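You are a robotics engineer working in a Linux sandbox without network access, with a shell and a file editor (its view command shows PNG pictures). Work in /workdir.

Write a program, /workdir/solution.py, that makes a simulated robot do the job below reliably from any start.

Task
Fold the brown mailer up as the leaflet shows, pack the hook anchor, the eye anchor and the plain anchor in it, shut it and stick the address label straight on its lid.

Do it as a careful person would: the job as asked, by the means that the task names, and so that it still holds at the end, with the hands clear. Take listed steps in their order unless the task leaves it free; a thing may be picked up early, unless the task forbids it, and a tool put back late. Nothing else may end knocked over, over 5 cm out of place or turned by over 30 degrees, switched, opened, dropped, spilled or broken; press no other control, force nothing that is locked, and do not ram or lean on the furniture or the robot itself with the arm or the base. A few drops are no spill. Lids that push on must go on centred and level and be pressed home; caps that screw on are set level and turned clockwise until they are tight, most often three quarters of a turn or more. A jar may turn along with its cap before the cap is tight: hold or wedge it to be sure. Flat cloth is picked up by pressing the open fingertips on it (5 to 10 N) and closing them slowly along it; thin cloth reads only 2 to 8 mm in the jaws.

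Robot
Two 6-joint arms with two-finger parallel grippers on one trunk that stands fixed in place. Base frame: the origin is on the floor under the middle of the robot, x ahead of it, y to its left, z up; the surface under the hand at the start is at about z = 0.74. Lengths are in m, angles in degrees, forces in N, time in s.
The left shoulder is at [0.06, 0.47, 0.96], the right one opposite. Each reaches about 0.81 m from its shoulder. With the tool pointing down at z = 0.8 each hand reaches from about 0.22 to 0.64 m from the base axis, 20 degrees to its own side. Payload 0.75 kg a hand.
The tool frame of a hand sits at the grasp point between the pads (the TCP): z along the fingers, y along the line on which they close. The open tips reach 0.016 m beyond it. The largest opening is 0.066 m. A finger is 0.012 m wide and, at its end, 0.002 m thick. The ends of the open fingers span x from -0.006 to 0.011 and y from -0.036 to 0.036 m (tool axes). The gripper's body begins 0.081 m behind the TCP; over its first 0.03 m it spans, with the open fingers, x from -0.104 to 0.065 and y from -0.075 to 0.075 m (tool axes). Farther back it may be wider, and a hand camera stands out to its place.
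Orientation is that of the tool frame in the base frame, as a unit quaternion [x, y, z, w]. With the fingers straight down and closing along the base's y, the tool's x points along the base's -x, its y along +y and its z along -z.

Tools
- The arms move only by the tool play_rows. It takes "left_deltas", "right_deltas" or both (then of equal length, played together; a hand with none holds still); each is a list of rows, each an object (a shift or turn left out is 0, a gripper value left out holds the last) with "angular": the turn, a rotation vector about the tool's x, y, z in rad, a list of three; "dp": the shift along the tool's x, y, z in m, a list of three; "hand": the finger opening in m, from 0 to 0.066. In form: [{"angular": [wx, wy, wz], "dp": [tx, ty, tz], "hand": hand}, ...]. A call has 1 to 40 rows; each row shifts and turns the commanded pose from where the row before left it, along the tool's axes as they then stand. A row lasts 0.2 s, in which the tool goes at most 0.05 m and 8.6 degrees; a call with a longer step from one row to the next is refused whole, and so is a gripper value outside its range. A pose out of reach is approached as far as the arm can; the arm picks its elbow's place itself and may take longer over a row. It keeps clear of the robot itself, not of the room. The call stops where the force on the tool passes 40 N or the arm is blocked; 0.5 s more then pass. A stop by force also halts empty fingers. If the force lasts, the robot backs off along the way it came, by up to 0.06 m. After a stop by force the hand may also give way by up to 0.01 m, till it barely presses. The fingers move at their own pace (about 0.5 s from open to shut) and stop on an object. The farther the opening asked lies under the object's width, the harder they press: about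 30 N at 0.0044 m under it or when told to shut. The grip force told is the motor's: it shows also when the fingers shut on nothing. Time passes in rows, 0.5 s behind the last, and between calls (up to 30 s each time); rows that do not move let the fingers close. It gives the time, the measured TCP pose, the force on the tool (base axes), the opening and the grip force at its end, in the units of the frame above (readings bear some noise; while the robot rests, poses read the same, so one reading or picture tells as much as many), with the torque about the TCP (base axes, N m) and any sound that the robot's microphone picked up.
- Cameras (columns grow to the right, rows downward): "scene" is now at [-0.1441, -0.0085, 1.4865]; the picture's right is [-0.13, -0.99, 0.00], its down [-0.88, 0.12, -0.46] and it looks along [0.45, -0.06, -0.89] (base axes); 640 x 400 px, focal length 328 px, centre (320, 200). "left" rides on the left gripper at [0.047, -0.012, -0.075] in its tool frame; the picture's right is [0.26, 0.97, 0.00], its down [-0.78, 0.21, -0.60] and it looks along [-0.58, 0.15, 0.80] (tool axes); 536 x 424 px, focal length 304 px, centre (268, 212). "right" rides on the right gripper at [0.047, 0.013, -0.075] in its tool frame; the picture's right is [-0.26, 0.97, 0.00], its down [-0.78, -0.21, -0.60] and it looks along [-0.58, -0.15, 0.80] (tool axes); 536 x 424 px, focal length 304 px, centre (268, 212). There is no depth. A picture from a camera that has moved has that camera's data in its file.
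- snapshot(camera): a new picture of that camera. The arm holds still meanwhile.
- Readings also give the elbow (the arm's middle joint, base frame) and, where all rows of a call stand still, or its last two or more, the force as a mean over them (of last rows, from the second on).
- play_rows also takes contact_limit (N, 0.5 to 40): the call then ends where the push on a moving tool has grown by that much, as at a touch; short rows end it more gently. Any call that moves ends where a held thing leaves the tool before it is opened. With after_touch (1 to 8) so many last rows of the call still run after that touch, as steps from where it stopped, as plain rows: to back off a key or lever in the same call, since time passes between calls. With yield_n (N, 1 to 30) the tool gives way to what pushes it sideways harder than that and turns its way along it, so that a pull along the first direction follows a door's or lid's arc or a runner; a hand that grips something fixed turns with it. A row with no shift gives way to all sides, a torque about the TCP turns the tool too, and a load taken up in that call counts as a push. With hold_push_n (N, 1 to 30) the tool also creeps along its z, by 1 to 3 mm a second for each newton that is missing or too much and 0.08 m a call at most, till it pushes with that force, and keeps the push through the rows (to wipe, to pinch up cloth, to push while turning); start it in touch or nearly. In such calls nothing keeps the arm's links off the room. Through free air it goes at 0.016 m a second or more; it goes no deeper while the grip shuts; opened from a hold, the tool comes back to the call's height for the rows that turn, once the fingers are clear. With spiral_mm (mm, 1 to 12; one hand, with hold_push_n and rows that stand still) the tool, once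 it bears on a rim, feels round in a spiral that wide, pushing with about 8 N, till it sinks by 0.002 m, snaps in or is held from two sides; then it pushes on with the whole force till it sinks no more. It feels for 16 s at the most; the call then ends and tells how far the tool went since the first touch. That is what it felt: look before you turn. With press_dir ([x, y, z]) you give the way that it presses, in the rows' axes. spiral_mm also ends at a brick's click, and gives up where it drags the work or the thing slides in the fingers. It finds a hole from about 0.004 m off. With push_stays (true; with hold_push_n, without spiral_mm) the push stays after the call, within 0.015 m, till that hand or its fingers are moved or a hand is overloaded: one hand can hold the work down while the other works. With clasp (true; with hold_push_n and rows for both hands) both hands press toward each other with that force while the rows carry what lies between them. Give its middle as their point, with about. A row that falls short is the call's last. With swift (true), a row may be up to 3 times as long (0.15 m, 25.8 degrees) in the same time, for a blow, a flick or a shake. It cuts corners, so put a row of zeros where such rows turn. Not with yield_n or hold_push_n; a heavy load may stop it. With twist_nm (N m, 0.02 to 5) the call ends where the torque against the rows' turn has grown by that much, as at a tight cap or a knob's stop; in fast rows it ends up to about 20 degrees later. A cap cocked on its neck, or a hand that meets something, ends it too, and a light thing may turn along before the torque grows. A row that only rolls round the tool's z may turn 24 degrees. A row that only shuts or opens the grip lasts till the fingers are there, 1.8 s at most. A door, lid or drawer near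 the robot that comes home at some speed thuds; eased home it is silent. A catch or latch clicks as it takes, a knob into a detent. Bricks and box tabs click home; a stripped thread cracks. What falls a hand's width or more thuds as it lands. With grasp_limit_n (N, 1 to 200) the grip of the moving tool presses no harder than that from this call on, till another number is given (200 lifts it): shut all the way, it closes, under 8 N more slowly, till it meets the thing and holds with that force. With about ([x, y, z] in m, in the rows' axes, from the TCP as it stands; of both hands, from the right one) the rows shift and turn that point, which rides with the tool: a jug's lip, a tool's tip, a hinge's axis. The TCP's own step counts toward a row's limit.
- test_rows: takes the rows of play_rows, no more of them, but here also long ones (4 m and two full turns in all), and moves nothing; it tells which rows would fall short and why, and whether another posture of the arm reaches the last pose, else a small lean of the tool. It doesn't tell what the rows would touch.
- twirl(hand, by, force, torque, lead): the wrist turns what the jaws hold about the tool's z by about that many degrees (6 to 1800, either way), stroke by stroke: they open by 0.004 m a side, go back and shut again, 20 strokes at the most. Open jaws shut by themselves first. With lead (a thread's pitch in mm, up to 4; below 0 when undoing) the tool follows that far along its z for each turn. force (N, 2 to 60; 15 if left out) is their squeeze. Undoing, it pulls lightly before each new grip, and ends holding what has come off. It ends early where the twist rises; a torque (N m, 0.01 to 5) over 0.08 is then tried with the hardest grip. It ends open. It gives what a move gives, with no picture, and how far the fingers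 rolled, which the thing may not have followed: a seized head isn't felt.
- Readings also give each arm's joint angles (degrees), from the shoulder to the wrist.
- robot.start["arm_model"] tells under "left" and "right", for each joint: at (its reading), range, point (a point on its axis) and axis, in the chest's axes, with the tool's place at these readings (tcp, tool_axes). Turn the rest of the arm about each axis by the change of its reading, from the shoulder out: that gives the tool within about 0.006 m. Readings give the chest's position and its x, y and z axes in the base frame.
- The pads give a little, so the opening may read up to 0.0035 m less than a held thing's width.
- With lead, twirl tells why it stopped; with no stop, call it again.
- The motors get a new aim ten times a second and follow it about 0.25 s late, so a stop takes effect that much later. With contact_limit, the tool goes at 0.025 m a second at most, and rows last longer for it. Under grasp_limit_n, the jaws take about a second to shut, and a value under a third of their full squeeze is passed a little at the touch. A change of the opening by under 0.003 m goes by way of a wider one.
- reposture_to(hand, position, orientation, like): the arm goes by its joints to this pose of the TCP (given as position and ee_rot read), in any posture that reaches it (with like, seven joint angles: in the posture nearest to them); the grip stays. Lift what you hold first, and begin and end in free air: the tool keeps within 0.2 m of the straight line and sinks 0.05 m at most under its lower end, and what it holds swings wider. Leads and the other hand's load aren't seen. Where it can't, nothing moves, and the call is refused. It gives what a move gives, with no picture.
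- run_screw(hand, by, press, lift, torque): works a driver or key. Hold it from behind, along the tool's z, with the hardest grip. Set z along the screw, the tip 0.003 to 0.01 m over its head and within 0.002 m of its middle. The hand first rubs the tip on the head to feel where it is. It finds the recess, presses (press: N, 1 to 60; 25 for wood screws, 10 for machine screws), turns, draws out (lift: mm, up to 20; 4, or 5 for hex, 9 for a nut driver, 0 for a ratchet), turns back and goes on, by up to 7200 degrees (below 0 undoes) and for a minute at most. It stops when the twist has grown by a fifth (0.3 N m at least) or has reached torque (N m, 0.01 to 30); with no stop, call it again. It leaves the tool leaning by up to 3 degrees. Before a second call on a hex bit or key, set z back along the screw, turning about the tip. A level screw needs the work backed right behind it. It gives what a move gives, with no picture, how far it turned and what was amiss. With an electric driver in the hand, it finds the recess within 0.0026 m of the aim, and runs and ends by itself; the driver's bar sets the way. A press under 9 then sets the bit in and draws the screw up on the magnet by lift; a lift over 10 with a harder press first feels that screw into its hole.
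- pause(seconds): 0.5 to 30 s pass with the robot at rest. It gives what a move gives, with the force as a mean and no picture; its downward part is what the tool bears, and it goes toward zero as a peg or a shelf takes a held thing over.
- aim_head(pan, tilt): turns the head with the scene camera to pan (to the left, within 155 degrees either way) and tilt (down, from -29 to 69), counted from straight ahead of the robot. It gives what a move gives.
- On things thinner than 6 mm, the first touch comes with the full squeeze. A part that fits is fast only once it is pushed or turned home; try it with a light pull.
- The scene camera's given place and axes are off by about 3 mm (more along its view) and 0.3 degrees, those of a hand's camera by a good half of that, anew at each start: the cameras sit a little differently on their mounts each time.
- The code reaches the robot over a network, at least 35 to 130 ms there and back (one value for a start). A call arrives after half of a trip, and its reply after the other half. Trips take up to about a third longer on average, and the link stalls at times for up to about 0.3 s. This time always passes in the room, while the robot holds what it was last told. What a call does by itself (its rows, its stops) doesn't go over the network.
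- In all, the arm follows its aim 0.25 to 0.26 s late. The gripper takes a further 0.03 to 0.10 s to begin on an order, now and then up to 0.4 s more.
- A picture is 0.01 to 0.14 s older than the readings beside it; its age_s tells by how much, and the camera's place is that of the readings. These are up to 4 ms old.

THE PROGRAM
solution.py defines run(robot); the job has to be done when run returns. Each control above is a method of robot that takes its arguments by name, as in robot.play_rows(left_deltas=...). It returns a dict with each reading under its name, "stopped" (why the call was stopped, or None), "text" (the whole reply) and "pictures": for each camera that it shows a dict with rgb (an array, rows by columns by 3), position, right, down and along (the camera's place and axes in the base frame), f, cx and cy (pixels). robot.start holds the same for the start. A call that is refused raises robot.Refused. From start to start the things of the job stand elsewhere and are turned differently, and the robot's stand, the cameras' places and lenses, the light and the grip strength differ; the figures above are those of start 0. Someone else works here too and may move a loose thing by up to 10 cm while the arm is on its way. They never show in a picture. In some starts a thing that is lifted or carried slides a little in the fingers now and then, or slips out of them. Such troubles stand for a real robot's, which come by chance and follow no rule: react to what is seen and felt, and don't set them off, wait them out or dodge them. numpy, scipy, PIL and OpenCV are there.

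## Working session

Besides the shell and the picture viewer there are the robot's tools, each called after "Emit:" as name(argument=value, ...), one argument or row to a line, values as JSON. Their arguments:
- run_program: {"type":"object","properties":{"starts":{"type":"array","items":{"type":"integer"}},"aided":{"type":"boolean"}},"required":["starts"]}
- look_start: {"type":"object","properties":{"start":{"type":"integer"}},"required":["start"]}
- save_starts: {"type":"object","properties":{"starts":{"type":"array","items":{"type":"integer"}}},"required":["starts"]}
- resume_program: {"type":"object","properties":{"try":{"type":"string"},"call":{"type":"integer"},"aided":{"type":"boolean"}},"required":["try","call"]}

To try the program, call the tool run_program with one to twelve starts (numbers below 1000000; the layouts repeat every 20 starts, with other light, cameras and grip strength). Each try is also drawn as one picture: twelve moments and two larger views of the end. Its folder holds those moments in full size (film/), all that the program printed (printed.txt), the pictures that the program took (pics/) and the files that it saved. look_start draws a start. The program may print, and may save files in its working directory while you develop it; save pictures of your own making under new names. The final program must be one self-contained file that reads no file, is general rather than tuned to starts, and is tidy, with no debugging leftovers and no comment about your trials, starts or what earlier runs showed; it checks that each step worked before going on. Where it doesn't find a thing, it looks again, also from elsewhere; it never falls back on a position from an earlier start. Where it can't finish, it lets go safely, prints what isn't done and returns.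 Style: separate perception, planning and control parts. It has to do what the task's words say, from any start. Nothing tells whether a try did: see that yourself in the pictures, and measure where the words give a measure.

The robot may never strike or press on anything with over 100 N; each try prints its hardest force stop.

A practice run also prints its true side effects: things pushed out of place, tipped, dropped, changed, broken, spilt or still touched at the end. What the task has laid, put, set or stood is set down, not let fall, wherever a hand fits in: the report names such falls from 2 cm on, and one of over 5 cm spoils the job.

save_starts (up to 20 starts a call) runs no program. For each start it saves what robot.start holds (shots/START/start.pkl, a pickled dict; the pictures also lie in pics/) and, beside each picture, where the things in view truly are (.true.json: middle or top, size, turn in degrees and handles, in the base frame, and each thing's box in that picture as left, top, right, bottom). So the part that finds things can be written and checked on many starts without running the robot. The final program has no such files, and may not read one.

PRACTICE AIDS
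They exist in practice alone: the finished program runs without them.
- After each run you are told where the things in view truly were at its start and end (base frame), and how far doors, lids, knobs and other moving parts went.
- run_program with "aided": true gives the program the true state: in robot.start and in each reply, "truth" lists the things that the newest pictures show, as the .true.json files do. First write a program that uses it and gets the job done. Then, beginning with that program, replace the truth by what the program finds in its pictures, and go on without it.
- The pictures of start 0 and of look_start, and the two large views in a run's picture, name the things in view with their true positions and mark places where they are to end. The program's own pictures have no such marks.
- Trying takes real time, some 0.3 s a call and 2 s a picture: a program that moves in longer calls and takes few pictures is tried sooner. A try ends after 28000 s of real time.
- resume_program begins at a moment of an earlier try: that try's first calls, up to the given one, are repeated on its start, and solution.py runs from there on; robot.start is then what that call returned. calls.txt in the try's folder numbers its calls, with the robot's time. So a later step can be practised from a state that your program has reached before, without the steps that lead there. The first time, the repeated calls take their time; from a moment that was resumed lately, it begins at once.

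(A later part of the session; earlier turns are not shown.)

```bash
cd /workdir; cat src/a_geom.py src/b_percept.py
```

```text
"""Folds a roll-end mailer, packs three anchors in it, shuts it and labels it.

Lengths are in mm and angles in degrees. The mailer's frame has its origin on the table
under the middle of the base, u (x) toward the lid, v (y) to the left and z up.
"""
import re
from collections import namedtuple
from copy import copy
from functools import partial
from itertools import product

import cv2
import numpy as np
from scipy import ndimage
from scipy.optimize import minimize
from scipy.spatial.distance import cdist
from scipy.spatial.transform import Rotation


class Failed(Exception):
    """A step of the job could not be done."""


def require(condition, complaint):
    if not condition:
        raise Failed(complaint)


# ======================================================================================
# Geometry
# ======================================================================================

U, V, Z = np.eye(3)
LEFT, RIGHT, SCENE = 1, -1, 0
HAND = {LEFT: 'left', RIGHT: 'right'}
TABLE = 740.0


def vec(*values):
    return np.array(values, float)


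def unit(v):
    return np.asarray(v, float) / np.linalg.norm(v)


def at_most(v, length):
    return v * min(1, length / max(np.linalg.norm(v), 1e-9))


def sin(angle):
    return np.sin(np.radians(angle))


def cos(angle):
    return np.cos(np.radians(angle))


def atan2(y, x):
    return np.degrees(np.arctan2(y, x))


def wrap(angle):
    return (angle + 180) % 360 - 180


def steps(start, end, most):
    """Evenly spaced values after start, up to and with end, at most `most` apart."""
    return np.linspace(start, end, max(1, int(np.ceil(abs(end - start) / most))) + 1)[1:]


def turn(axis, angle):
    """Rotation matrix about a unit axis."""
    cross = np.array([[0, -axis[2], axis[1]], [axis[2], 0, -axis[0]], [-axis[1], axis[0], 0]])
    return np.eye(3) + sin(angle) * cross + (1 - cos(angle)) * cross @ cross


def rotvec(matrix):
    return Rotation.from_matrix(matrix).as_rotvec()


def from_rotvec(vector):
    return Rotation.from_rotvec(vector).as_matrix()


class Pose(namedtuple('Pose', 'p R')):
    """A place and an orientation; also the map from that frame to its parent's."""

    def __matmul__(self, other):
        return Pose(self.p + self.R @ other.p, self.R @ other.R)

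    def __call__(self, points):
        return np.asarray(points, float) @ self.R.T + self.p

    @property
    def inv(self):
        return Pose(-self.R.T @ self.p, self.R.T)

    @property
    def yaw(self):
        return atan2(self.R[1, 0], self.R[0, 0])


WORLD = Pose(np.zeros(3), np.eye(3))


def planar(x, y, yaw=0, z=0):
    return Pose(vec(x, y, z), turn(Z, yaw))


def on_table(x, y, yaw=0, height=0):
    return planar(x, y, yaw, TABLE + height)


def hinged(point, axis, angle):
    """The motion that turns by angle about a line."""
    R = turn(axis, angle)
    return Pose(point - R @ point, R)


def between(a, b, share):
    return Pose(a.p + share * (b.p - a.p), a.R @ from_rotvec(share * rotvec(a.R.T @ b.R)))


def in_steps(poses, shift, spin):
    """Poses along a path, at most so many mm and degrees apart."""
    result = list(poses[:1])
    for a, b in zip(poses, poses[1:]):
        count = max(np.linalg.norm(b.p - a.p) / shift,
                    np.degrees(np.linalg.norm(rotvec(a.R.T @ b.R))) / spin, 1e-6)
        result += [between(a, b, share) for share in steps(0, 1, 1 / count)]
    return result


class Block(namedtuple('Block', 'pose half top')):
    """An upright box on the table: the pose of its middle, its half sides and its height."""

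    def distance(self, points):
        aside = (np.abs(self.pose.inv(points)[..., :2]) - self.half).max(-1)
        return np.maximum(aside, points[..., 2] - TABLE - self.top)


def tool(back, closing):
    """Hand orientation from the direction fingertip-to-wrist and the line of closing.

    The hand's camera lies on the side back x closing, its bulky housing opposite."""
    z = -unit(back)
    y = unit(closing - z * (closing @ z))
    return np.column_stack([np.cross(y, z), y, z])


def lean(toward, angle):
    """The vertical, leant by angle toward a level direction."""
    return cos(angle) * Z + sin(angle) * np.asarray(toward, float)


# ======================================================================================
# The arms' kinematics
# ======================================================================================

TIP = vec(3.6, 0, 16)                   # the shut fingertips, from the TCP in tool axes
UPPER_ARM, FOREARM, WRIST_TO_TCP = vec(59.55, 0, 300), 300.0, 200.0
JOINT_LOW, JOINT_HIGH = vec(-175, -104, 14, -175, -105, -175), vec(175, 70, 178, 175, 126, 175)
JOINT_STIFFNESS = vec(48, 265, 240, 10.4, 37, 10.4)     # N m per radian


def shoulder(side):
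    return vec(60, 470 * side, 960)


def chain(side, q):
    """Fingertip pose, and each joint's place and axis, at joint angles q."""
    p, R, joints = shoulder(side), np.eye(3), []
    links = (0 * Z, UPPER_ARM, FOREARM * Z, 0 * Z, 0 * Z, WRIST_TO_TCP * Z + TIP)
    for axis, angle, link in zip((-side * Z, V, V, -side * Z, V, -side * Z), q, links):
        joints.append((p, R @ axis))
        R = R @ turn(axis, angle)
        p = p + R @ link
    return Pose(p, R), joints


def forward(side, q):
    return chain(side, q)[0]


def jacobian(side, q):
    """Fingertip shift per radian of each joint."""
    tip, joints = chain(side, q)
    return np.column_stack([np.cross(axis, tip.p - p) for p, axis in joints])


def give(side, q, force):
    """How far the soft joints yield when the fingertips exert a force."""
    return np.degrees(jacobian(side, q).T @ force / 1000 / JOINT_STIFFNESS)


def postures(side, pose):
    """Joint angles for a fingertip pose, by the sign of the wrist's bend; none if too far."""
    wrist = pose(-TIP - WRIST_TO_TCP * Z) - shoulder(side)
    upper, kink = np.linalg.norm(UPPER_ARM), atan2(UPPER_ARM[0], UPPER_ARM[2])
    bend = (wrist @ wrist - upper ** 2 - FOREARM ** 2) / (2 * upper * FOREARM)
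    if abs(bend) > 1:
        return {}
    bend = np.degrees(np.arccos(bend))
    yaw = atan2(wrist[1], wrist[0])
    lift = (atan2(np.hypot(*wrist[:2]), wrist[2]) - kink
            - atan2(FOREARM * sin(bend), upper + FOREARM * cos(bend)))
    M = (turn(Z, yaw) @ turn(V, lift + bend + kink)).T @ pose.R
    q = vec(-side * yaw, lift, bend + kink, -side * atan2(M[1, 2], M[0, 2]),
            np.degrees(np.arccos(np.clip(M[2, 2], -1, 1))), -side * atan2(M[2, 1], -M[2, 0]))
    return {1: q, -1: wrap(q + vec(0, 0, 0, 180, -2 * q[4], 180))}


def allowed(q, margin=0):
    return q is not None and (q > JOINT_LOW + margin).all() and (q < JOINT_HIGH - margin).all()


def inverse(side, pose, near):
    """Joint angles for a fingertip pose, in the posture next to `near`; None if too far."""
    options = [near + wrap(q - near) for q in postures(side, pose).values()]
    return min(options, key=lambda q: np.abs(q - near).sum(), default=None)


def follow(side, q, poses, margin=0):
    """The joint angles after going straight through the poses; None if the arm can't."""
    for pose in in_steps(poses, 30, 8):
        last, q = q, inverse(side, pose, q)
        if not allowed(q, margin) or np.abs(q - last).max() > 35:
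            return None
    return q


def hand_points(gap):
    """Points all over a hand, from its fingertips."""
    slices = [(-5 - 0.36 * s, 5 + 0.36 * s, gap / 2 + 2 + 0.46 * s, s) for s in range(0, 61, 12)]
    slices += [(-34, 25, 75, 92), (-34, 25, 75, 122), (-106, -30, 35, 100), (-106, -30, 35, 150),
               (25, 60, 25, 80), (-34, 30, 45, 170)]
    return np.array([(x, y, -s) for low, high, half, s in slices
                     for x in np.linspace(low, high, 3) for y in np.linspace(-half, half, 5)])


# ======================================================================================
# The mailer
# ======================================================================================

CARD = 3.0
WALL_U, EAR_V, SIDE_V, WING_V = 56.5, 95.0, 98.3, 87.0     # creases of the flat blank
TOP_V, INNER_V, INNER_END = 156.5, 163.2, 218.5
LID_U, FLAP_U, FLAP_END = 114.6, 223.7, 275.5
FRONT, BACK = -1, 1
WALLS = {FRONT: 'front', BACK: 'back'}

Panel = namedtuple('Panel', 'parent point axis outline')


def build_panels():
    """Every panel's parent, crease and outline (u, v) in the flat blank, parents first."""
    panels = {}

    def add(name, parent, point, outward, outline):
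        panels[name] = Panel(parent, vec(*point, CARD / 2), np.cross(outward, Z),
                             np.array(outline, float))

    def mirrored(half):
        return half + [(u, -v) for u, v in reversed(half)]

    add('base', None, (0, 0), U, mirrored([(-WALL_U, SIDE_V), (WALL_U, SIDE_V)]))
    add('front', 'base', (-WALL_U, 0), -U, mirrored(
        [(-104, 0.1), (-107, 7.5), (-LID_U, 10.5), (-LID_U, EAR_V), (-WALL_U, EAR_V)]))
    add('back', 'base', (WALL_U, 0), U, mirrored([(WALL_U, EAR_V), (LID_U, EAR_V)]))
    add('lid', 'back', (LID_U, 0), U, mirrored([(LID_U, WING_V), (FLAP_U, WING_V)]))
    add('flap', 'lid', (FLAP_U, 0), U, mirrored(
        [(FLAP_U, 82), (253.5, 82), (262, 80.3), (269, 75.5), (273.8, 68.5), (FLAP_END, 60)]))
    ear = [(59, EAR_V), (59, 144), (63, 148), (96.5, 148), (110.5, 123), (112.5, EAR_V)]
    wing = [(118, WING_V), (121, 100), (128, 111), (140, 123), (152, 131), (163, 135.5),
            (200, 135.5), (216, WING_V)]
    for side in (LEFT, RIGHT):
        def strip(v0, half0, v1, half1):
            return [(-half0, side * v0), (-half1, side * v1), (half1, side * v1),
                    (half0, side * v0)]

        for end, wall in WALLS.items():
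            add(('ear', end, side), wall, (0, side * EAR_V), side * V,
                [(end * u, side * v) for u, v in ear])
        add(('wing', side), 'lid', (0, side * WING_V), side * V, [(u, side * v) for u, v in wing])
        add(('outer', side), 'base', (0, side * SIDE_V), side * V,
            strip(SIDE_V, 57.5, TOP_V, 57.5))
        add(('top', side), ('outer', side), (0, side * TOP_V), side * V,
            strip(TOP_V, 57.5, INNER_V, 54))
        add(('inner', side), ('top', side), (0, side * INNER_V), side * V,
            strip(INNER_V, 54, INNER_END, 52))
    return panels


PANELS = build_panels()
NAMES = list(PANELS)


def lineage(name):
    """A panel and those by which it hangs on the base."""
    return [] if name is None else [name] + lineage(PANELS[name].parent)


def children(name):
    return [other for other in NAMES if PANELS[other].parent == name]


def fold(angles):
    """For each panel, the motion from the flat blank to where these angles put it."""
    places = {}
    for name, panel in PANELS.items():
        places[name] = (places.get(panel.parent, WORLD)
                        @ hinged(panel.point, panel.axis, angles.get(name, 0)))
    return places


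def folded(name, angles):
    return fold(angles)[name]


# ======================================================================================
# Perception: pictures, and the mailer in them
# ======================================================================================

FINGER_SLICES = (((-5.5, 5.5), (0, 2), -0.5), ((-10, 7.5), (0, 7), 12), ((-22, 16), (2, 19), 45),
                 ((-30, 20), (4, 38), 62), ((-30, 20), (6, 46), 85))
TABLE_SPOTS = np.mgrid[210:621:10, -450:451:10, TABLE:TABLE + 1].reshape(3, -1).T


class View:
    """A picture with its camera, whose pose is in the base frame."""

    def __init__(self, picture):
        axes = np.column_stack([picture[key] for key in ('right', 'down', 'along')])
        self.pose = Pose(1000 * vec(*picture['position']), Rotation.from_matrix(axes).as_matrix())
        self.f, self.centre = picture['f'], vec(picture['cx'], picture['cy']) - 0.5
        self.rgb = np.asarray(picture['rgb'])[..., :3].astype(np.float32)
        log = np.log(self.rgb + 6)
        self.light = log.mean(2)
        self.warmth = log[..., 0] - log[..., 2]
        smooth, tint = (cv2.GaussianBlur(x, (0, 0), 1) for x in (self.rgb, self.warmth))
        dark = smooth.max(2) < 75
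        black = dark & (tint < np.percentile(tint[dark], 35) + 0.3) if dark.any() else dark
        black = cv2.morphologyEx(black.astype(np.uint8), cv2.MORPH_OPEN, np.ones((4, 4)))
        self.robot = cv2.dilate(black, np.ones((7, 7))).astype(np.float32)

    def cover_fingers(self, mount, gap):
        """Marks where a hand's camera sees its own fingers."""
        for flip in (1, -1):
            corners = [(x, flip * (gap / 2 + y), -back)
                       for xs, ys, back in FINGER_SLICES for x in xs for y in ys]
            pixels = np.clip(self.pixels(mount.inv(corners)), -4000, 4000).astype(np.int32)
            cv2.fillConvexPoly(self.robot, cv2.convexHull(pixels), 1)

    def against_wood(self):
        """How much warmer, greener and lighter than the table each pixel is."""
        log = np.log(cv2.GaussianBlur(self.rgb, (0, 0), 0.6) + 6)
        pixels = self.project(TABLE_SPOTS)
        shown = self.sample(self.robot, pixels, 1) == 0
        require(shown.any(), 'the table is not in view')
        return [x - np.median(self.sample(x, pixels)[shown])
                for x in (log @ [1, 0, -1], log @ [-0.65, 1, -0.35], log @ [0, 1, 0])]

    def pixels(self, points):
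        """Pixels of points given in the camera's frame."""
        return points[..., :2] / np.maximum(points[..., 2:], 1) * self.f + self.centre

    def project(self, points):
        return self.pixels(self.pose.inv(points))

    def rays(self, pixels):
        pixels = np.asarray(pixels, float)
        rays = np.concatenate([(pixels - self.centre) / self.f, np.ones_like(pixels[..., :1])], -1)
        return rays @ self.pose.R.T

    def cast(self, pixels, height):
        """Where the rays through pixels meet a level plane."""
        rays = self.rays(pixels)
        return self.pose.p + rays * (height - self.pose.p[2]) / rays[..., 2:]

    @staticmethod
    def sample(image, pixels, outside=np.nan):
        flat = pixels.reshape(len(pixels), -1, 2).astype(np.float32)
        values = cv2.remap(np.asarray(image, np.float32), flat[..., 0], flat[..., 1],
                           cv2.INTER_LINEAR, borderValue=(outside,) * 4)
        return values.reshape(pixels.shape[:-1] + image.shape[2:])


def build_marks():
    """The lines of each panel: (start, end, whether it is the panel's crease)."""
    marks = {name: [] for name in PANELS}
    for name, panel in PANELS.items():
        creases = [other for key, other in PANELS.items() if name in (key, other.parent)
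                   and other.parent is not None]
        outline = np.c_[panel.outline, np.full(len(panel.outline), CARD / 2)]
        if np.cross(outline, np.roll(outline, -1, 0))[:, 2].sum() < 0:
            outline = outline[::-1]
        for a, b in zip(outline, np.roll(outline, -1, 0)):
            on = [c for c in creases
                  if np.abs(np.cross(np.array([a, b]) - c.point, c.axis)).max() < 0.1]
            if not on or on[0] is panel:
< truncated lines 402-509 >
...lf.strength = self.across[best], np.take_along_axis(strength, best, 1)

    def respond(self, grid, shows_rim):
        """0 to 1 across each piece: how much it looks like a scored line, or like an edge."""
        light, warmth = (self.view.sample(image, grid, 0).mean(2)
                         for image in (self.view.light, self.view.warmth))
        scale = self.pitch / 14
        line = (ndimage.gaussian_filter1d(light, 7 * scale, 1)
                - ndimage.gaussian_filter1d(light, 2 * scale, 1))
        step, tint = (ndimage.gaussian_filter1d(x, 2.2 * scale, 1, order=1) for x in (light, warmth))
        step = np.where(shows_rim[:, None] & (step > 0), 0, step)
        raw = np.where(self.scored[:, None], line / 0.02, np.hypot(step / 0.012, tint / 0.010))
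        return ((raw == ndimage.maximum_filter1d(raw, 5, 1)) & (raw > 0.3)) * saturated(raw)

    def shifts(self, seen, angles):
        """How far each piece lies from where it was probed, across its line."""
        pixels = self.view.pixels(seen(self.place(self.flat, angles)))
        return ((pixels - self.origin) * self.normal).sum(1)

    def nearness(self, shifts, spread):
        return self.strength * np.exp(-0.5 * ((self.offsets - shifts[..., None]) / spread[:, None]) ** 2)

    def scores(self, shifts, slack=1.2):
        """How well each piece lies on a line; NaN where the picture can't tell."""
        index = np.clip(np.searchsorted(self.across, shifts), 0, len(self.across) - 1)
        return np.where(self.free[np.arange(self.count), index],
                        self.nearness(shifts, slack * self.noise).max(-1), np.nan)


def nudged(pose, x):
    """A pose shifted by x[:3] and turned by x[3:6] in its own axes."""
    return pose @ Pose(x[:3], from_rotvec(np.radians(x[3:6])))


def slope(function, x, h=0.01):
    base = function(x)
    return np.column_stack([(function(x + h * e) - base) / h for e in np.eye(len(x))])


CHANCE = 0.3        # the score of a piece that lies anywhere
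Fit = namedtuple('Fit', 'x information score pieces merit panels')


def found(fit):
    return fit.score > 0.53 and fit.merit > 7


def track(view, seen, angles, prior, loose=(), panels=NAMES):
    """Fits the mailer to a picture: a nudge of `seen`, then changes of the loose creases.

    `prior` is the covariance of these. Many guesses drawn from it are let settle on the
    lines near them; the best one is probed anew."""
    def state(x):
        changed = {name: angles.get(name, 0) + d for name, d in zip(loose, x[6:])}
        return nudged(seen, x), {**angles, **changed}

    x, stiffness, random = np.zeros(len(prior)), np.linalg.inv(prior), np.random.default_rng(0)
    for reach, count, share in ((60, 150, 1.2), (20, 40, 0.3), (6, 1, 0)):
        probes = Probes(view, *state(x), reach, panels)
        if probes.count < 6:
            return Fit(x, 0 * prior, 0, 0, 0, {})
        J = slope(lambda y: probes.shifts(*state(y)), x)
        guesses = x + random.multivariate_normal(0 * x, share ** 2 * prior, count)
        guesses[0] = x
        for blur in np.geomspace(reach / 7, 0.3, 9):
            spread = np.hypot(blur, probes.noise)
            near = probes.nearness((guesses - x) @ J.T, spread)
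            total = near.sum(2)
            aim = (near * probes.offsets).sum(2) / np.maximum(total, 1e-9) + J @ x
            weighted = J.T * (total / (total + 0.15) / (1.3 * spread) ** 2)[:, None]
            information = weighted @ J
            guesses = np.linalg.solve(information + stiffness, weighted @ aim[..., None])[..., 0]
        scores = probes.scores((guesses - x) @ J.T)
        merits = np.nansum(scores - CHANCE, 1) - 0.4 * (guesses @ stiffness * guesses).sum(1)
        best = np.argmax(merits)
        x = guesses[best]
    scores, shown = scores[best], np.isfinite(scores[best])
    swung = np.where(probes.owner == probes.beside, probes.owner, probes.beside)
    return Fit(x, information[best], scores[shown].sum() / max(shown.sum(), 1), shown.sum(), merits[best],
               {name: scores[shown & (swung == index)] for index, name in enumerate(NAMES)})


def belies(fit, name):
    """Whether the picture lacks the lines of a panel that should be in view."""
    scores = fit.panels[name]
    return len(scores) >= 4 and scores.mean() < 0.35


def scan(view, seen, angles, name):
    """The angle at which a crease puts its panel best on the picture's lines, or None."""
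    index, merits = NAMES.index(name), {}
    for angle in range(-20, 126, 4):
        probes = Probes(view, seen, {**angles, name: angle}, 10, [name, *children(name)])
        if probes.count:
            scores = probes.scores(np.zeros(probes.count), 2)[probes.beside == index]
            merits[angle] = np.nansum(scores - 1.4 * CHANCE)
    best = max(merits, key=merits.get, default=None)
    return best if merits and merits[best] > 1.2 else None


def line_maps(view, count):
    """For `count` directions, how near each pixel is to a line that runs that way."""
    maps = []
    y, x = np.mgrid[-7:8, -7:8]
    for angle in np.arange(count) * 180 / count:
        along, across = x * cos(angle) + y * sin(angle), y * cos(angle) - x * sin(angle)
        narrow, wide = (np.exp(-(along / 3) ** 2 / 2 - (across / s) ** 2 / 2) for s in (0.7, 2))
        narrow, wide = narrow / narrow.sum(), wide / wide.sum()
        line = cv2.filter2D(view.light, -1, wide - narrow)
        step = cv2.filter2D(view.light, -1, narrow * across)
        maps.append(saturated(np.hypot(np.maximum(line, 0) / 0.015, step / 0.025)))
    maps = np.array(maps)
    maps = np.maximum(maps - maps.mean(0), 0)
    maps = [cv2.GaussianBlur(cv2.dilate(m, np.ones((3, 3))), (0, 0), 0.8) for m in maps]
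    return [(m - cv2.GaussianBlur(m, (0, 0), 6)) * (1 - view.robot) for m in maps]


def sweep(view, around, angles, reach, spin, panels, count=8):
    """The likeliest places of the mailer within `reach` mm and `spin` degrees of one."""
    maps, rated = line_maps(view, 12), []
    shifts = np.mgrid[-reach:reach + 1:6, -reach:reach + 1:6, 0:1].reshape(3, -1).T
    for yaw in np.arange(-spin, spin + 1, 5):
        place = around @ planar(0, 0, yaw)
        sketch = Sketch(view, view.pose.inv @ place, angles, panels)
        points = place(sketch.place(sketch.flat, angles))
        tangent = (view.project(place(sketch.place(sketch.flat + sketch.along, angles)))
                   - view.project(points))
        ways = np.round(atan2(tangent[:, 1], tangent[:, 0]) / 180 * len(maps)) % len(maps)
        total = sum(view.sample(maps[int(way)], view.project(shifts[:, None] + points[ways == way]),
                                0).sum(1) for way in np.unique(ways))
        rated += [(total[i], Pose(place.p + shifts[i], place.R)) for i in np.argsort(-total)[:30]]
    places = []
    for _, place in sorted(rated, key=lambda item: -item[0]):
        if len(places) < count and all(
                np.linalg.norm(place.p - other.p) > 15 or abs(wrap(place.yaw - other.yaw)) > 7
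                for other in places):
            places.append(place)
    return places


def shade(view, place, angles):
    """0 to 1: how far the picture is dark card where the raised front wall would be."""
    spots = np.mgrid[-104:-62:8, -80:81:16, 0:1].reshape(3, -1).T
    pixels = view.project((place @ folded('front', angles))(spots))
    warmth, _, light = (view.sample(image, pixels, 0) for image in view.against_wood())
    return np.mean(ramp(-light, 0.1, 1.5) * (warmth > -0.25)) if angles['front'] > 60 else 0


def nominal_mount(side):
    """A hand camera's pose from the fingertips."""
    axes = [[0.2563 * side, 0.9666, 0], [-0.7754, 0.2059 * side, -0.597],
            [-0.577, 0.1528 * side, 0.8023]]
    return Pose(vec(43.6, -12.45 * side, -91.5), Rotation.from_matrix(np.transpose(axes)).as_matrix())


FINGER_OUTLINE = np.array([[6.8, 40.4, -11.5], [5.1, 32.9, 0.5], [-4.95, 32.6, -0.2],
                           [-9.65, 33.95, -12.2]])


def measure_mount(view, side):
    """Where a hand camera truly sits, from the outline of the open fingertips."""
    nominal = nominal_mount(side)
    light = cv2.GaussianBlur(np.exp(view.light), (0, 0), 1.2)

    def misfit(shift):
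        total = 0
        for flip in (1, -1):
            corners = view.pixels(Pose(nominal.p + shift, nominal.R).inv(FINGER_OUTLINE * [1, flip, 1]))
            for a, b in zip(corners, corners[1:]):
                normal = unit(b - a) @ [[0, 1], [-1, 0]]
                normal *= np.sign((a - corners.mean(0)) @ normal)
                line = np.linspace(a, b, 9)[1:-1]
                outer, inner = view.sample(light, np.array([line + normal, line - normal]), 0)
                total += np.mean(outer - inner)
        return 0.2 * shift @ shift - total

    guesses = np.mgrid[-3:4:1.5, -3:4:1.5, -3:4:3].reshape(3, -1).T
    best = minimize(misfit, min(guesses, key=misfit) + 0.3, method='Powell', options={'xtol': 0.01})
    return Pose(nominal.p + best.x, nominal.R)


SURE, UNKNOWN = 5, 90       # doubts about a crease's angle
TOPS = [('top', side) for side in HAND]     # too narrow to be looked for by themselves
CREEP = 2                   # how far a bent crease may move between two looks


class Belief:
    """A Kalman filter over both arms' joint offsets, the mailer's place (x, y, z, yaw) and
    the error of the scene camera's pose; and the angles of the mailer's creases."""

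    OFFSETS = {LEFT: slice(0, 6), RIGHT: slice(6, 12), SCENE: slice(16, 22)}

    def __init__(self):
        self.x = np.r_[np.zeros(14), TABLE, np.zeros(7)]
        self.P = np.diag(np.r_[[0.6, 0.6, 0.6, 2.5, 2, 3] * 2, 0, 0, 2, 0, 3, 3, 5, [0.3] * 3] ** 2)
        self.mount = {side: nominal_mount(side) for side in HAND}
        self.angles = dict.fromkeys(NAMES, 0.0)
        self.doubts = dict.fromkeys(NAMES, 0.0)

    def offsets(self, side):
        return self.x[self.OFFSETS[side]].copy()

    @staticmethod
    def place_of(x):
        return Pose(x[12:15].copy(), turn(Z, x[15]))

    @property
    def place(self):
        return self.place_of(self.x)

    def put(self, pose, shift, spin):
        """The mailer is about at this pose, give or take so many mm and degrees."""
        self.x[[12, 13, 15]] = pose.p[0], pose.p[1], pose.yaw
        self.P[[12, 13, 15], [12, 13, 15]] += vec(shift, shift, spin) ** 2

    def doubt(self, shift, spin):
        self.put(self.place, shift, spin)

    def camera(self, side, reading, x=None):
        """A camera's true pose, from its arm's joint angles or the scene camera's read pose."""
        offsets = (self.x if x is None else x)[self.OFFSETS[side]]
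        if side == SCENE:
            return nudged(reading, offsets)
        return forward(side, reading + offsets) @ self.mount[side]

    def expect(self, name, angle, doubt):
        """A crease is about at this angle; with a doubt of UNKNOWN it may be anywhere."""
        self.angles[name], self.doubts[name] = angle, doubt

    def known(self):
        """The panels whose places are known."""
        return [name for name in NAMES if all(self.doubts[n] < UNKNOWN for n in lineage(name))]

    def weigh(self, view, side, reading, guesses):
        """Expects that one of several lists of creases which fits a picture best."""
        def merit(creases):
            for crease in creases:
                self.expect(*crease)
            return self.fit(view, side, reading)[0].merit

        for crease in max(guesses, key=merit, default=()):
            self.expect(*crease)

    def see(self, view, side, reading):
        """Takes in a picture; tells whether the mailer is found in it.

        A crease that is not where it was expected is looked for at all angles."""
        for name, doubt in self.doubts.items():
            self.doubts[name] = doubt and max(doubt, CREEP)
        fit, accept = self.fit(view, side, reading)
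        belied = [name for name in self.known() if self.doubts[name] >= SURE and name not in TOPS
                  and (not found(fit) or belies(fit, name))]
        if belied:
            self.doubts.update(dict.fromkeys(belied, UNKNOWN))
            fit, accept = self.fit(view, side, reading)
        if not found(fit):
            return False
        accept()
        seen, before = self.camera(side, reading).inv @ self.place, self.known()
        for name in NAMES if side != SCENE else ():
            if self.doubts[name] == UNKNOWN and PANELS[name].parent in self.known():
                angle = scan(view, seen, self.angles, name)
                if angle is not None:
                    self.expect(name, angle, SURE)
        if self.known() != before:
            self.fit(view, side, reading)[1]()
        return True

    def fit(self, view, side, reading):
        """The mailer's fit to a picture, and a function that takes it into the belief."""
        loose = [name for name in self.known() if self.doubts[name]]
        P = self.P.copy()
        if side != SCENE:
            joints = np.arange(len(P))[self.OFFSETS[side]]
            P[joints, joints] += vec(0.05, 0.06, 0.06, 0.15, 0.12, 0.15) ** 2
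        seen = self.camera(side, reading).inv @ self.place

        def nudge(x):
            change = seen.inv @ self.camera(side, reading, x).inv @ self.place_of(x)
            return np.r_[change.p, np.degrees(rotvec(change.R))]

        H = slope(nudge, self.x)
        prior = np.diag(np.r_[np.zeros(6), [self.doubts[name] for name in loose]] ** 2)
        prior[:6, :6] = H @ P @ H.T + np.diag([0.1] * 3 + [0.01] * 3)
        fit = track(view, seen, self.angles, prior, loose, self.known())

        def accept():
            gain = P @ H.T @ np.linalg.inv(prior[:6, :6])
            after = np.linalg.inv(np.linalg.inv(prior) + fit.information)
            self.x = self.x + gain @ fit.x[:6]
            self.P = P - gain @ (prior - after)[:6, :6] @ gain.T
            for name, change, variance in zip(loose, fit.x[6:], np.diag(after)[6:]):
                self.expect(name, self.angles[name] + change, np.sqrt(variance))

        return fit, accept

    def search(self, view, around, reach, spin):
        """Looks for the mailer at a pose and all around it, in the scene camera's picture."""
        def settled(place, favour=0):
            prior = np.diag(vec(6, 6, 2, 0.3, 0.3, 3) ** 2)
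            fit = track(view, view.pose.inv @ place, self.angles, prior, panels=self.known())
            place = nudged(place, fit.x)
            return fit.merit + 25 * shade(view, place, self.angles) + favour, fit, place

        reading, view.pose = view.pose, self.camera(SCENE, view.pose)
        options = [settled(around, 4)]
        if options[0][1].score < 0.76:
            options += map(settled, sweep(view, around, self.angles, reach, spin, self.known()))
        _, fit, place = max(options, key=lambda option: option[0])
        view.pose = reading
        if not found(fit):
            return False
        self.put(place, 8, 3)
        return self.see(view, SCENE, reading)
```

```bash
cd /workdir; sed -n 80,195p src/b_percept.py; cat src/b_things.py src/b_watch.py
```

```text
        for a, b in zip(outline, np.roll(outline, -1, 0)):
            on = [c for c in creases
                  if np.abs(np.cross(np.array([a, b]) - c.point, c.axis)).max() < 0.1]
            if not on or on[0] is panel:
                marks[name].append((a, b, bool(on)))
    return marks


MARKS = build_marks()


def within(outline, points, margin):
    """Which points lie inside a convex outline, or within margin of it."""
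    hull = cv2.convexHull(outline.astype(np.float32))[:, 0]
    sides = np.roll(hull, -1, 0) - hull
    normals = sides[:, ::-1] * [1, -1] / np.linalg.norm(sides, axis=1, keepdims=True)
    return ((points[:, None, :2] - hull) * normals).sum(2).max(1) < margin


class Sketch:
    """Short pieces of the mailer's lines that a camera sees; `seen` is the mailer's pose
    in the camera's frame."""

    def __init__(self, view, seen, angles, panels=NAMES):
        self.pitch = np.clip(7000 / np.linalg.norm(seen.p), 8, 14)
        eye, places = seen.inv.p, fold(angles)
        rows = [row for name in panels for mark in MARKS[name]
                for row in self.cut(view, seen @ places[name], name, angles.get(name, 0), *mark)]
        self.count = len(rows)
        if rows:
            self.owner, self.beside, self.flat, self.along, self.scored = map(np.array, zip(*rows))
            shown = ~self.hidden(self.place(self.flat, angles), eye, places)
            for key in ('owner', 'beside', 'flat', 'along', 'scored'):
                setattr(self, key, getattr(self, key)[shown])
            self.count = int(shown.sum())

    def cut(self, view, seen, name, angle, a, b, crease):
        """The pieces of one line, moved out to where it shows on the thick card."""
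        along, sight = unit(b - a), seen.inv.p - (a + b) / 2
        outward, offset = np.cross(along, Z), np.sign(sight[2]) * Z
        if crease and angle > 12:
            inside = turn(PANELS[name].axis, -angle / 2) @ Z
            hollow = min(sight[2], sight @ turn(PANELS[name].axis, -angle) @ Z) > 0
            offset = inside / max(cos(angle / 2), 0.5) if hollow else -1.2 * inside
        elif abs(sight[2]) < 0.08 * np.linalg.norm(sight) and sight @ outward < 0:
            return []
        dense = np.linspace(a, b, int(np.linalg.norm(b - a)) + 2) + CARD / 2 * offset
        local = seen(dense)
        pixels = view.pixels(local)
        walked = np.r_[0, np.cumsum(np.linalg.norm(np.diff(pixels, axis=0), axis=1))]
        count = min(int(walked[-1] / self.pitch + 0.6), len(dense))
        middles = np.searchsorted(walked, (np.arange(count) + 0.5) * walked[-1] / max(count, 1))
        beside = NAMES.index(PANELS[name].parent if crease else name)
        return [(NAMES.index(name), beside, dense[i], along, crease and angle <= 12)
                for i in np.unique(middles)
                if local[i, 2] > 30 and (np.abs(pixels[i] / view.centre - 1) < 1).all()]

    def hidden(self, points, eye, places):
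        result = np.zeros(len(points), bool)
        for index, name in enumerate(NAMES):
            p, e = (places[name].inv(x) - CARD / 2 * Z for x in (points, eye))
            crosses = (p[:, 2] * e[2] < 0) & (self.owner != index) & (self.beside != index)
            p = p[crosses]
            result[crosses] |= within(PANELS[name].outline,
                                      p + (e - p) * p[:, 2:] / (p[:, 2:] - e[2]), 1.5)
        return result

    def place(self, flat, angles):
        points, places = np.empty_like(flat), fold(angles)
        for index in np.unique(self.owner):
            points[self.owner == index] = places[NAMES[index]](flat[self.owner == index])
        return points


def ramp(x, low, high):
    return np.clip((x - low) / (high - low), 0, 1).astype(np.float32)


def saturated(x):
    return x ** 2 / (1 + x ** 2)


class Probes(Sketch):
    """A sketch with the lines that the picture shows within `reach` pixels of each piece."""

    MOST_LINES = 10

    def __init__(self, view, seen, angles, reach, panels=NAMES):
        super().__init__(view, seen, angles, panels)
        self.view = view
        if not self.count:
            return

        def pixels(flat):
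            return view.pixels(seen(self.place(flat, angles)))

        self.origin = pixels(self.flat)
        tangent = pixels(self.flat + 0.5 * self.along) - self.origin
        tangent /= np.linalg.norm(tangent, axis=1, keepdims=True)
        self.normal = tangent @ [[0, 1], [-1, 0]]
        outward = pixels(self.flat + np.cross(self.along, Z)) - self.origin
        self.normal *= np.where((outward * self.normal).sum(1) < 0, -1, 1)[:, None]
        rim = pixels(self.flat * [1, 1, -1] + CARD * Z) - self.origin
        shows_rim = ((rim * self.normal).sum(1) > 1.5) & (self.owner == self.beside)
        self.noise = np.hypot(0.8, 0.6 * view.f / seen(self.place(self.flat, angles))[:, 2])
        self.across = np.arange(-reach - 6, reach + 6.1, 0.5)
        grid = (self.origin[:, None, None] + self.across[:, None, None] * self.normal[:, None, None]
                + np.linspace(-0.43, 0.43, 7)[:, None] * self.pitch * tangent[:, None, None])
        self.free = ndimage.minimum_filter1d(view.sample(view.robot, grid, 1).max(2) < 0.5, 5, 1)
        strength = self.respond(grid, shows_rim) * self.free
        best = np.argsort(-strength, 1)[:, :self.MOST_LINES]
        self.offsets, self.strength = self.across[best], np.take_along_axis(strength, best, 1)

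    def respond(self, grid, shows_rim):
        """0 to 1 across each piece: how much it looks like a scored line, or like an edge."""
        light, warmth = (self.view.sample(image, grid, 0).mean(2)


# ======================================================================================
# Perception: the tray, the anchors and the label
# ======================================================================================

class Colours:
    """How much each pixel looks like one material or another, with the wood as reference."""

    def __init__(self, view):
        warmth, green, light = view.against_wood()
        neutral = ramp(-warmth, 0.15, 0.35) * (1 - ramp(-warmth, 1.1, 1.3))
        self.orange = ramp(warmth, 0.25, 0.45) * ramp(-green, 0.02, 0.07)
        self.brass = ramp(green, -0.09, 0.1) * ramp(warmth, -0.3, -0.1) * ramp(light, -1.8, -1.4)
        self.silver = neutral * ramp(light, -0.85, -0.55)
        self.white = neutral * ramp(light, -0.15, 0.15)
        self.dark = neutral * ramp(-light, 0.2, 0.5)


def block(x, y, x0, x1, half):
    return (x > x0) & (x < x1) & (np.abs(y) < half)


def bolt(x, y):
    """An anchor without ring, about the point where it is gripped; its head lies along x."""
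    return block(x, y, -GRIP, 34, 7) | block(x, y, 34, 45, 10) | block(x, y, 45, 55, 5)


def ringed_bolt(x, y):
    return bolt(x, y) | (np.abs(np.hypot(x - 72, y) - 14.5) < 4)


def label(x, y):
    """The label about its middle; its free end on the feeder lies along -x."""
    return block(x, y, -40, 40, 27.5)


def feeder_top(x, y):
    return block(x, y, -16, 102, 60)


# `contrast` is how clearly an anchor's metal shows, `lead` how far its grip lies ahead of
# where its shape seems to be, and `cradled` how it lies in the tray, from the rim's level.
Anchor = namedtuple('Anchor', 'name metal contrast shape lead length cradled')
TIP_UP = Pose(3.5 * Z, turn(V, 8))
ANCHORS = (Anchor('hook', 'brass', 0.5, ringed_bolt, 3, 116, TIP_UP),
           Anchor('eye', 'silver', 1, ringed_bolt, 0, 116, TIP_UP),
           Anchor('plain', 'silver', 1, bolt, 0, 80, WORLD))
GRIP = 26.0                 # from an anchor's tip to its grip, between the cradle's posts
ANCHOR_WIDTH = 11, 14.3     # what the jaws read on an anchor; with a post they read more
FEEDER_TOP, TRAY_RIM = 75.0, 16.0


def pattern(shape, step, ground=None):
    """Weights on a grid: 1 in all on a shape, -1 in all on its ground or else around it."""
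    cells = np.arange(-round(120 / step), round(120 / step) + 1) * step
    x, y = np.meshgrid(cells, cells, indexing='ij')
    on = shape(x, y)
    distance = ndimage.distance_transform_edt(~on) * step
    off = ground(x, y) & ~on if ground else (distance > 0) & (distance < 7)
    weights = on / on.sum() - off / off.sum()
    rows, columns = (np.flatnonzero(weights.any(axis)) for axis in (1, 0))
    return (weights[rows[0]:rows[-1] + 1, columns[0]:columns[-1] + 1].astype(np.float32),
            cells[[rows[0], columns[0]]])


def match(view, evidence, weights, around, reach, turns, step):
    """The best fit of a pattern in the plane of `around`, and its score."""
    weights, corner = weights
    slack, best = int(reach / step), (-np.inf, around)
    cells = [corner[k] + step * np.arange(-slack, weights.shape[k] + slack) for k in (0, 1)]
    grid = np.stack(np.meshgrid(*cells, [0], indexing='ij'), -1)[:, :, 0]
    for angle in turns:
        frame = around @ planar(0, 0, angle)
        image = view.sample(evidence, view.project(frame(grid)), 0)
        _, score, _, (j, i) = cv2.minMaxLoc(cv2.matchTemplate(image, weights, cv2.TM_CCORR))
        if score > best[0]:
            best = score, Pose(frame(step * vec(i - slack, j - slack, 0)), frame.R)
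    return best


def spot(view, evidence, shape, around, reach, spin, ground=None):
    """Finds a flat shape within `reach` mm and `spin` degrees of a pose: (score, pose)."""
    _, rough = match(view, evidence, pattern(shape, 3, ground), around, reach,
                     np.arange(-spin, spin + 1, 6), 3)
    return match(view, evidence, pattern(shape, 0.75, ground), rough, 5, np.arange(-6, 6.1, 0.75), 0.75)


def find_tray(view):
    """The block that the tray takes up."""
    orange = cv2.morphologyEx((Colours(view).orange > 0.5).astype(np.uint8), cv2.MORPH_CLOSE,
                              np.ones((5, 5)))
    outlines, _ = cv2.findContours(orange, cv2.RETR_EXTERNAL, cv2.CHAIN_APPROX_SIMPLE)
    if not outlines:
        return None
    corners = view.cast(max(outlines, key=cv2.contourArea)[:, 0], TABLE + 12)[:, :2]
    middle, size, yaw = cv2.minAreaRect(corners.astype(np.float32))
    if min(size) < 140 or max(size) > 280:
        return None
    return Block(on_table(*middle, yaw), vec(*size) / 2, TRAY_RIM)


def find_feeder(view):
    """The pose of the label on its feeder."""
    colours = Colours(view)
    score, pose = spot(view, colours.white - colours.dark, label, on_table(420, 0, 0, FEEDER_TOP),
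                       450, 180, feeder_top)
    return pose if score > 1.2 else None


def find_anchor(view, anchor, around, reach, shun=()):
    """How sure an anchor is, and its pose: on the level of `around`, not in a shunned block."""
    evidence = getattr(Colours(view), anchor.metal)
    width = int(42 * view.f / np.linalg.norm(around.p - view.pose.p))
    evidence = cv2.morphologyEx(evidence, cv2.MORPH_TOPHAT, np.ones((width, width)))
    points = view.cast(np.indices(evidence.shape)[::-1].transpose(1, 2, 0), around.p[2])
    allowed = np.linalg.norm(points - around.p, axis=2) < reach + 92
    for place in shun:
        allowed &= place.distance(points) > 0
    score, pose = spot(view, evidence * allowed, anchor.shape, around, reach, 180)
    return score / anchor.contrast, spot(view, evidence, bolt, pose, 3, 6)[1] @ planar(anchor.lead, 0)


def find_label(view, planes, reach, spin):
    """The label's pose in the one of these planes where it fits best; None if in none."""
    white = Colours(view).white
    score, pose = max((spot(view, white, label, plane, reach, spin) for plane in planes),
                      key=lambda found: found[0])
    return pose if score > 0.55 else None


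# ======================================================================================
# Perception: taking the pictures
# ======================================================================================

CAMERAS = {**HAND, SCENE: 'scene'}
GAZES = ((0, 58), (20, 52), (-20, 52), (0, 45))     # the head's pan and tilt


class Eyes:
    """Takes the pictures, and keeps up to date what is known of the things and the arms."""

    def __init__(self, arms):
        self.arms, self.belief = arms, Belief()
        self.tray = self.feeder = self.gaze = None
        self.has_mailer = False
        self.gauged = set()

    def picture(self, side):
        """A new view, and the reading from which its camera's true pose follows."""
        reply = self.arms.robot.snapshot(camera=CAMERAS[side])
        view = View(reply['pictures'][CAMERAS[side]])
        if side != SCENE and side not in self.gauged:
            self.belief.mount[side] = measure_mount(view, side)
            self.gauged.add(side)
        if side != SCENE:
            view.cover_fingers(self.belief.mount[side], self.arms.arm[side].width)
        return view, view.pose if side == SCENE else self.arms.arm[side].q

    def view(self, side):
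        """A new view with its camera's true pose."""
        view, reading = self.picture(side)
        view.pose = self.belief.camera(side, reading)
        return view

    def look(self, side, *guesses):
        """Finds the mailer about where it is believed to be, folded by the best of the guesses."""
        view, reading = self.picture(side)
        self.belief.weigh(view, side, reading, guesses)
        for doubt in (0, 10, 20):
            self.belief.doubt(doubt, doubt / 2.5)
            if self.belief.see(view, side, reading):
                break
        else:
            raise Failed('the mailer does not look as expected')
        for hand, arm in self.arms.arm.items():
            arm.calibrate(self.belief.offsets(hand))
        self.arms.frame = self.belief.place

    def gazes(self):
        """Turns the head to one gaze after the other."""
        for gaze in GAZES:
            if gaze != self.gaze:
                self.arms.take(self.arms.robot.aim_head(pan=gaze[0], tilt=gaze[1]))
                self.gaze = gaze
            yield gaze

    def survey(self):
        """Finds the mailer, the tray and the feeder anew with the scene camera."""
        mailer, tray, feeder = False, None, None
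        for _ in self.gazes():
            view, reading = self.picture(SCENE)
            if self.has_mailer:
                mailer = mailer or self.belief.search(view, self.belief.place, 130, 40)
            else:
                mailer = mailer or self.belief.search(view, on_table(370, -20), 180, 180)
            view.pose = self.belief.camera(SCENE, reading)
            tray, feeder = tray or find_tray(view), feeder or find_feeder(view)
            self.tray, self.feeder = tray or self.tray, feeder or self.feeder
            if mailer and self.tray and self.feeder:
                self.has_mailer, self.arms.frame = True, self.belief.place
                return
        raise Failed('the mailer, the tray or the label is not to be seen')

    def obstacles(self):
        return [self.tray, Block(self.tray.pose, self.tray.half - 25, 36),
                Block(self.feeder @ planar(31, 0), vec(71, 60), FEEDER_TOP + 2)]

    def anchor(self, anchor):
        """Finds an anchor with the scene camera: in the tray, or else on the table."""
        mailer = Block(self.belief.place, vec(62, 104), 60)
        for _ in self.gazes():
            view = self.view(SCENE)
            score, pose = find_anchor(view, anchor, self.tray.pose @ planar(0, 0, 0, TRAY_RIM), 100, [mailer])
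            if score > 0.32:
                return pose @ anchor.cradled
            score, pose = find_anchor(view, anchor, on_table(400, -200, 0, 9), 200, [mailer, self.tray])
            if score > 0.32:
                return pose
        raise Failed(f'the {anchor.name} anchor is not to be seen')
```

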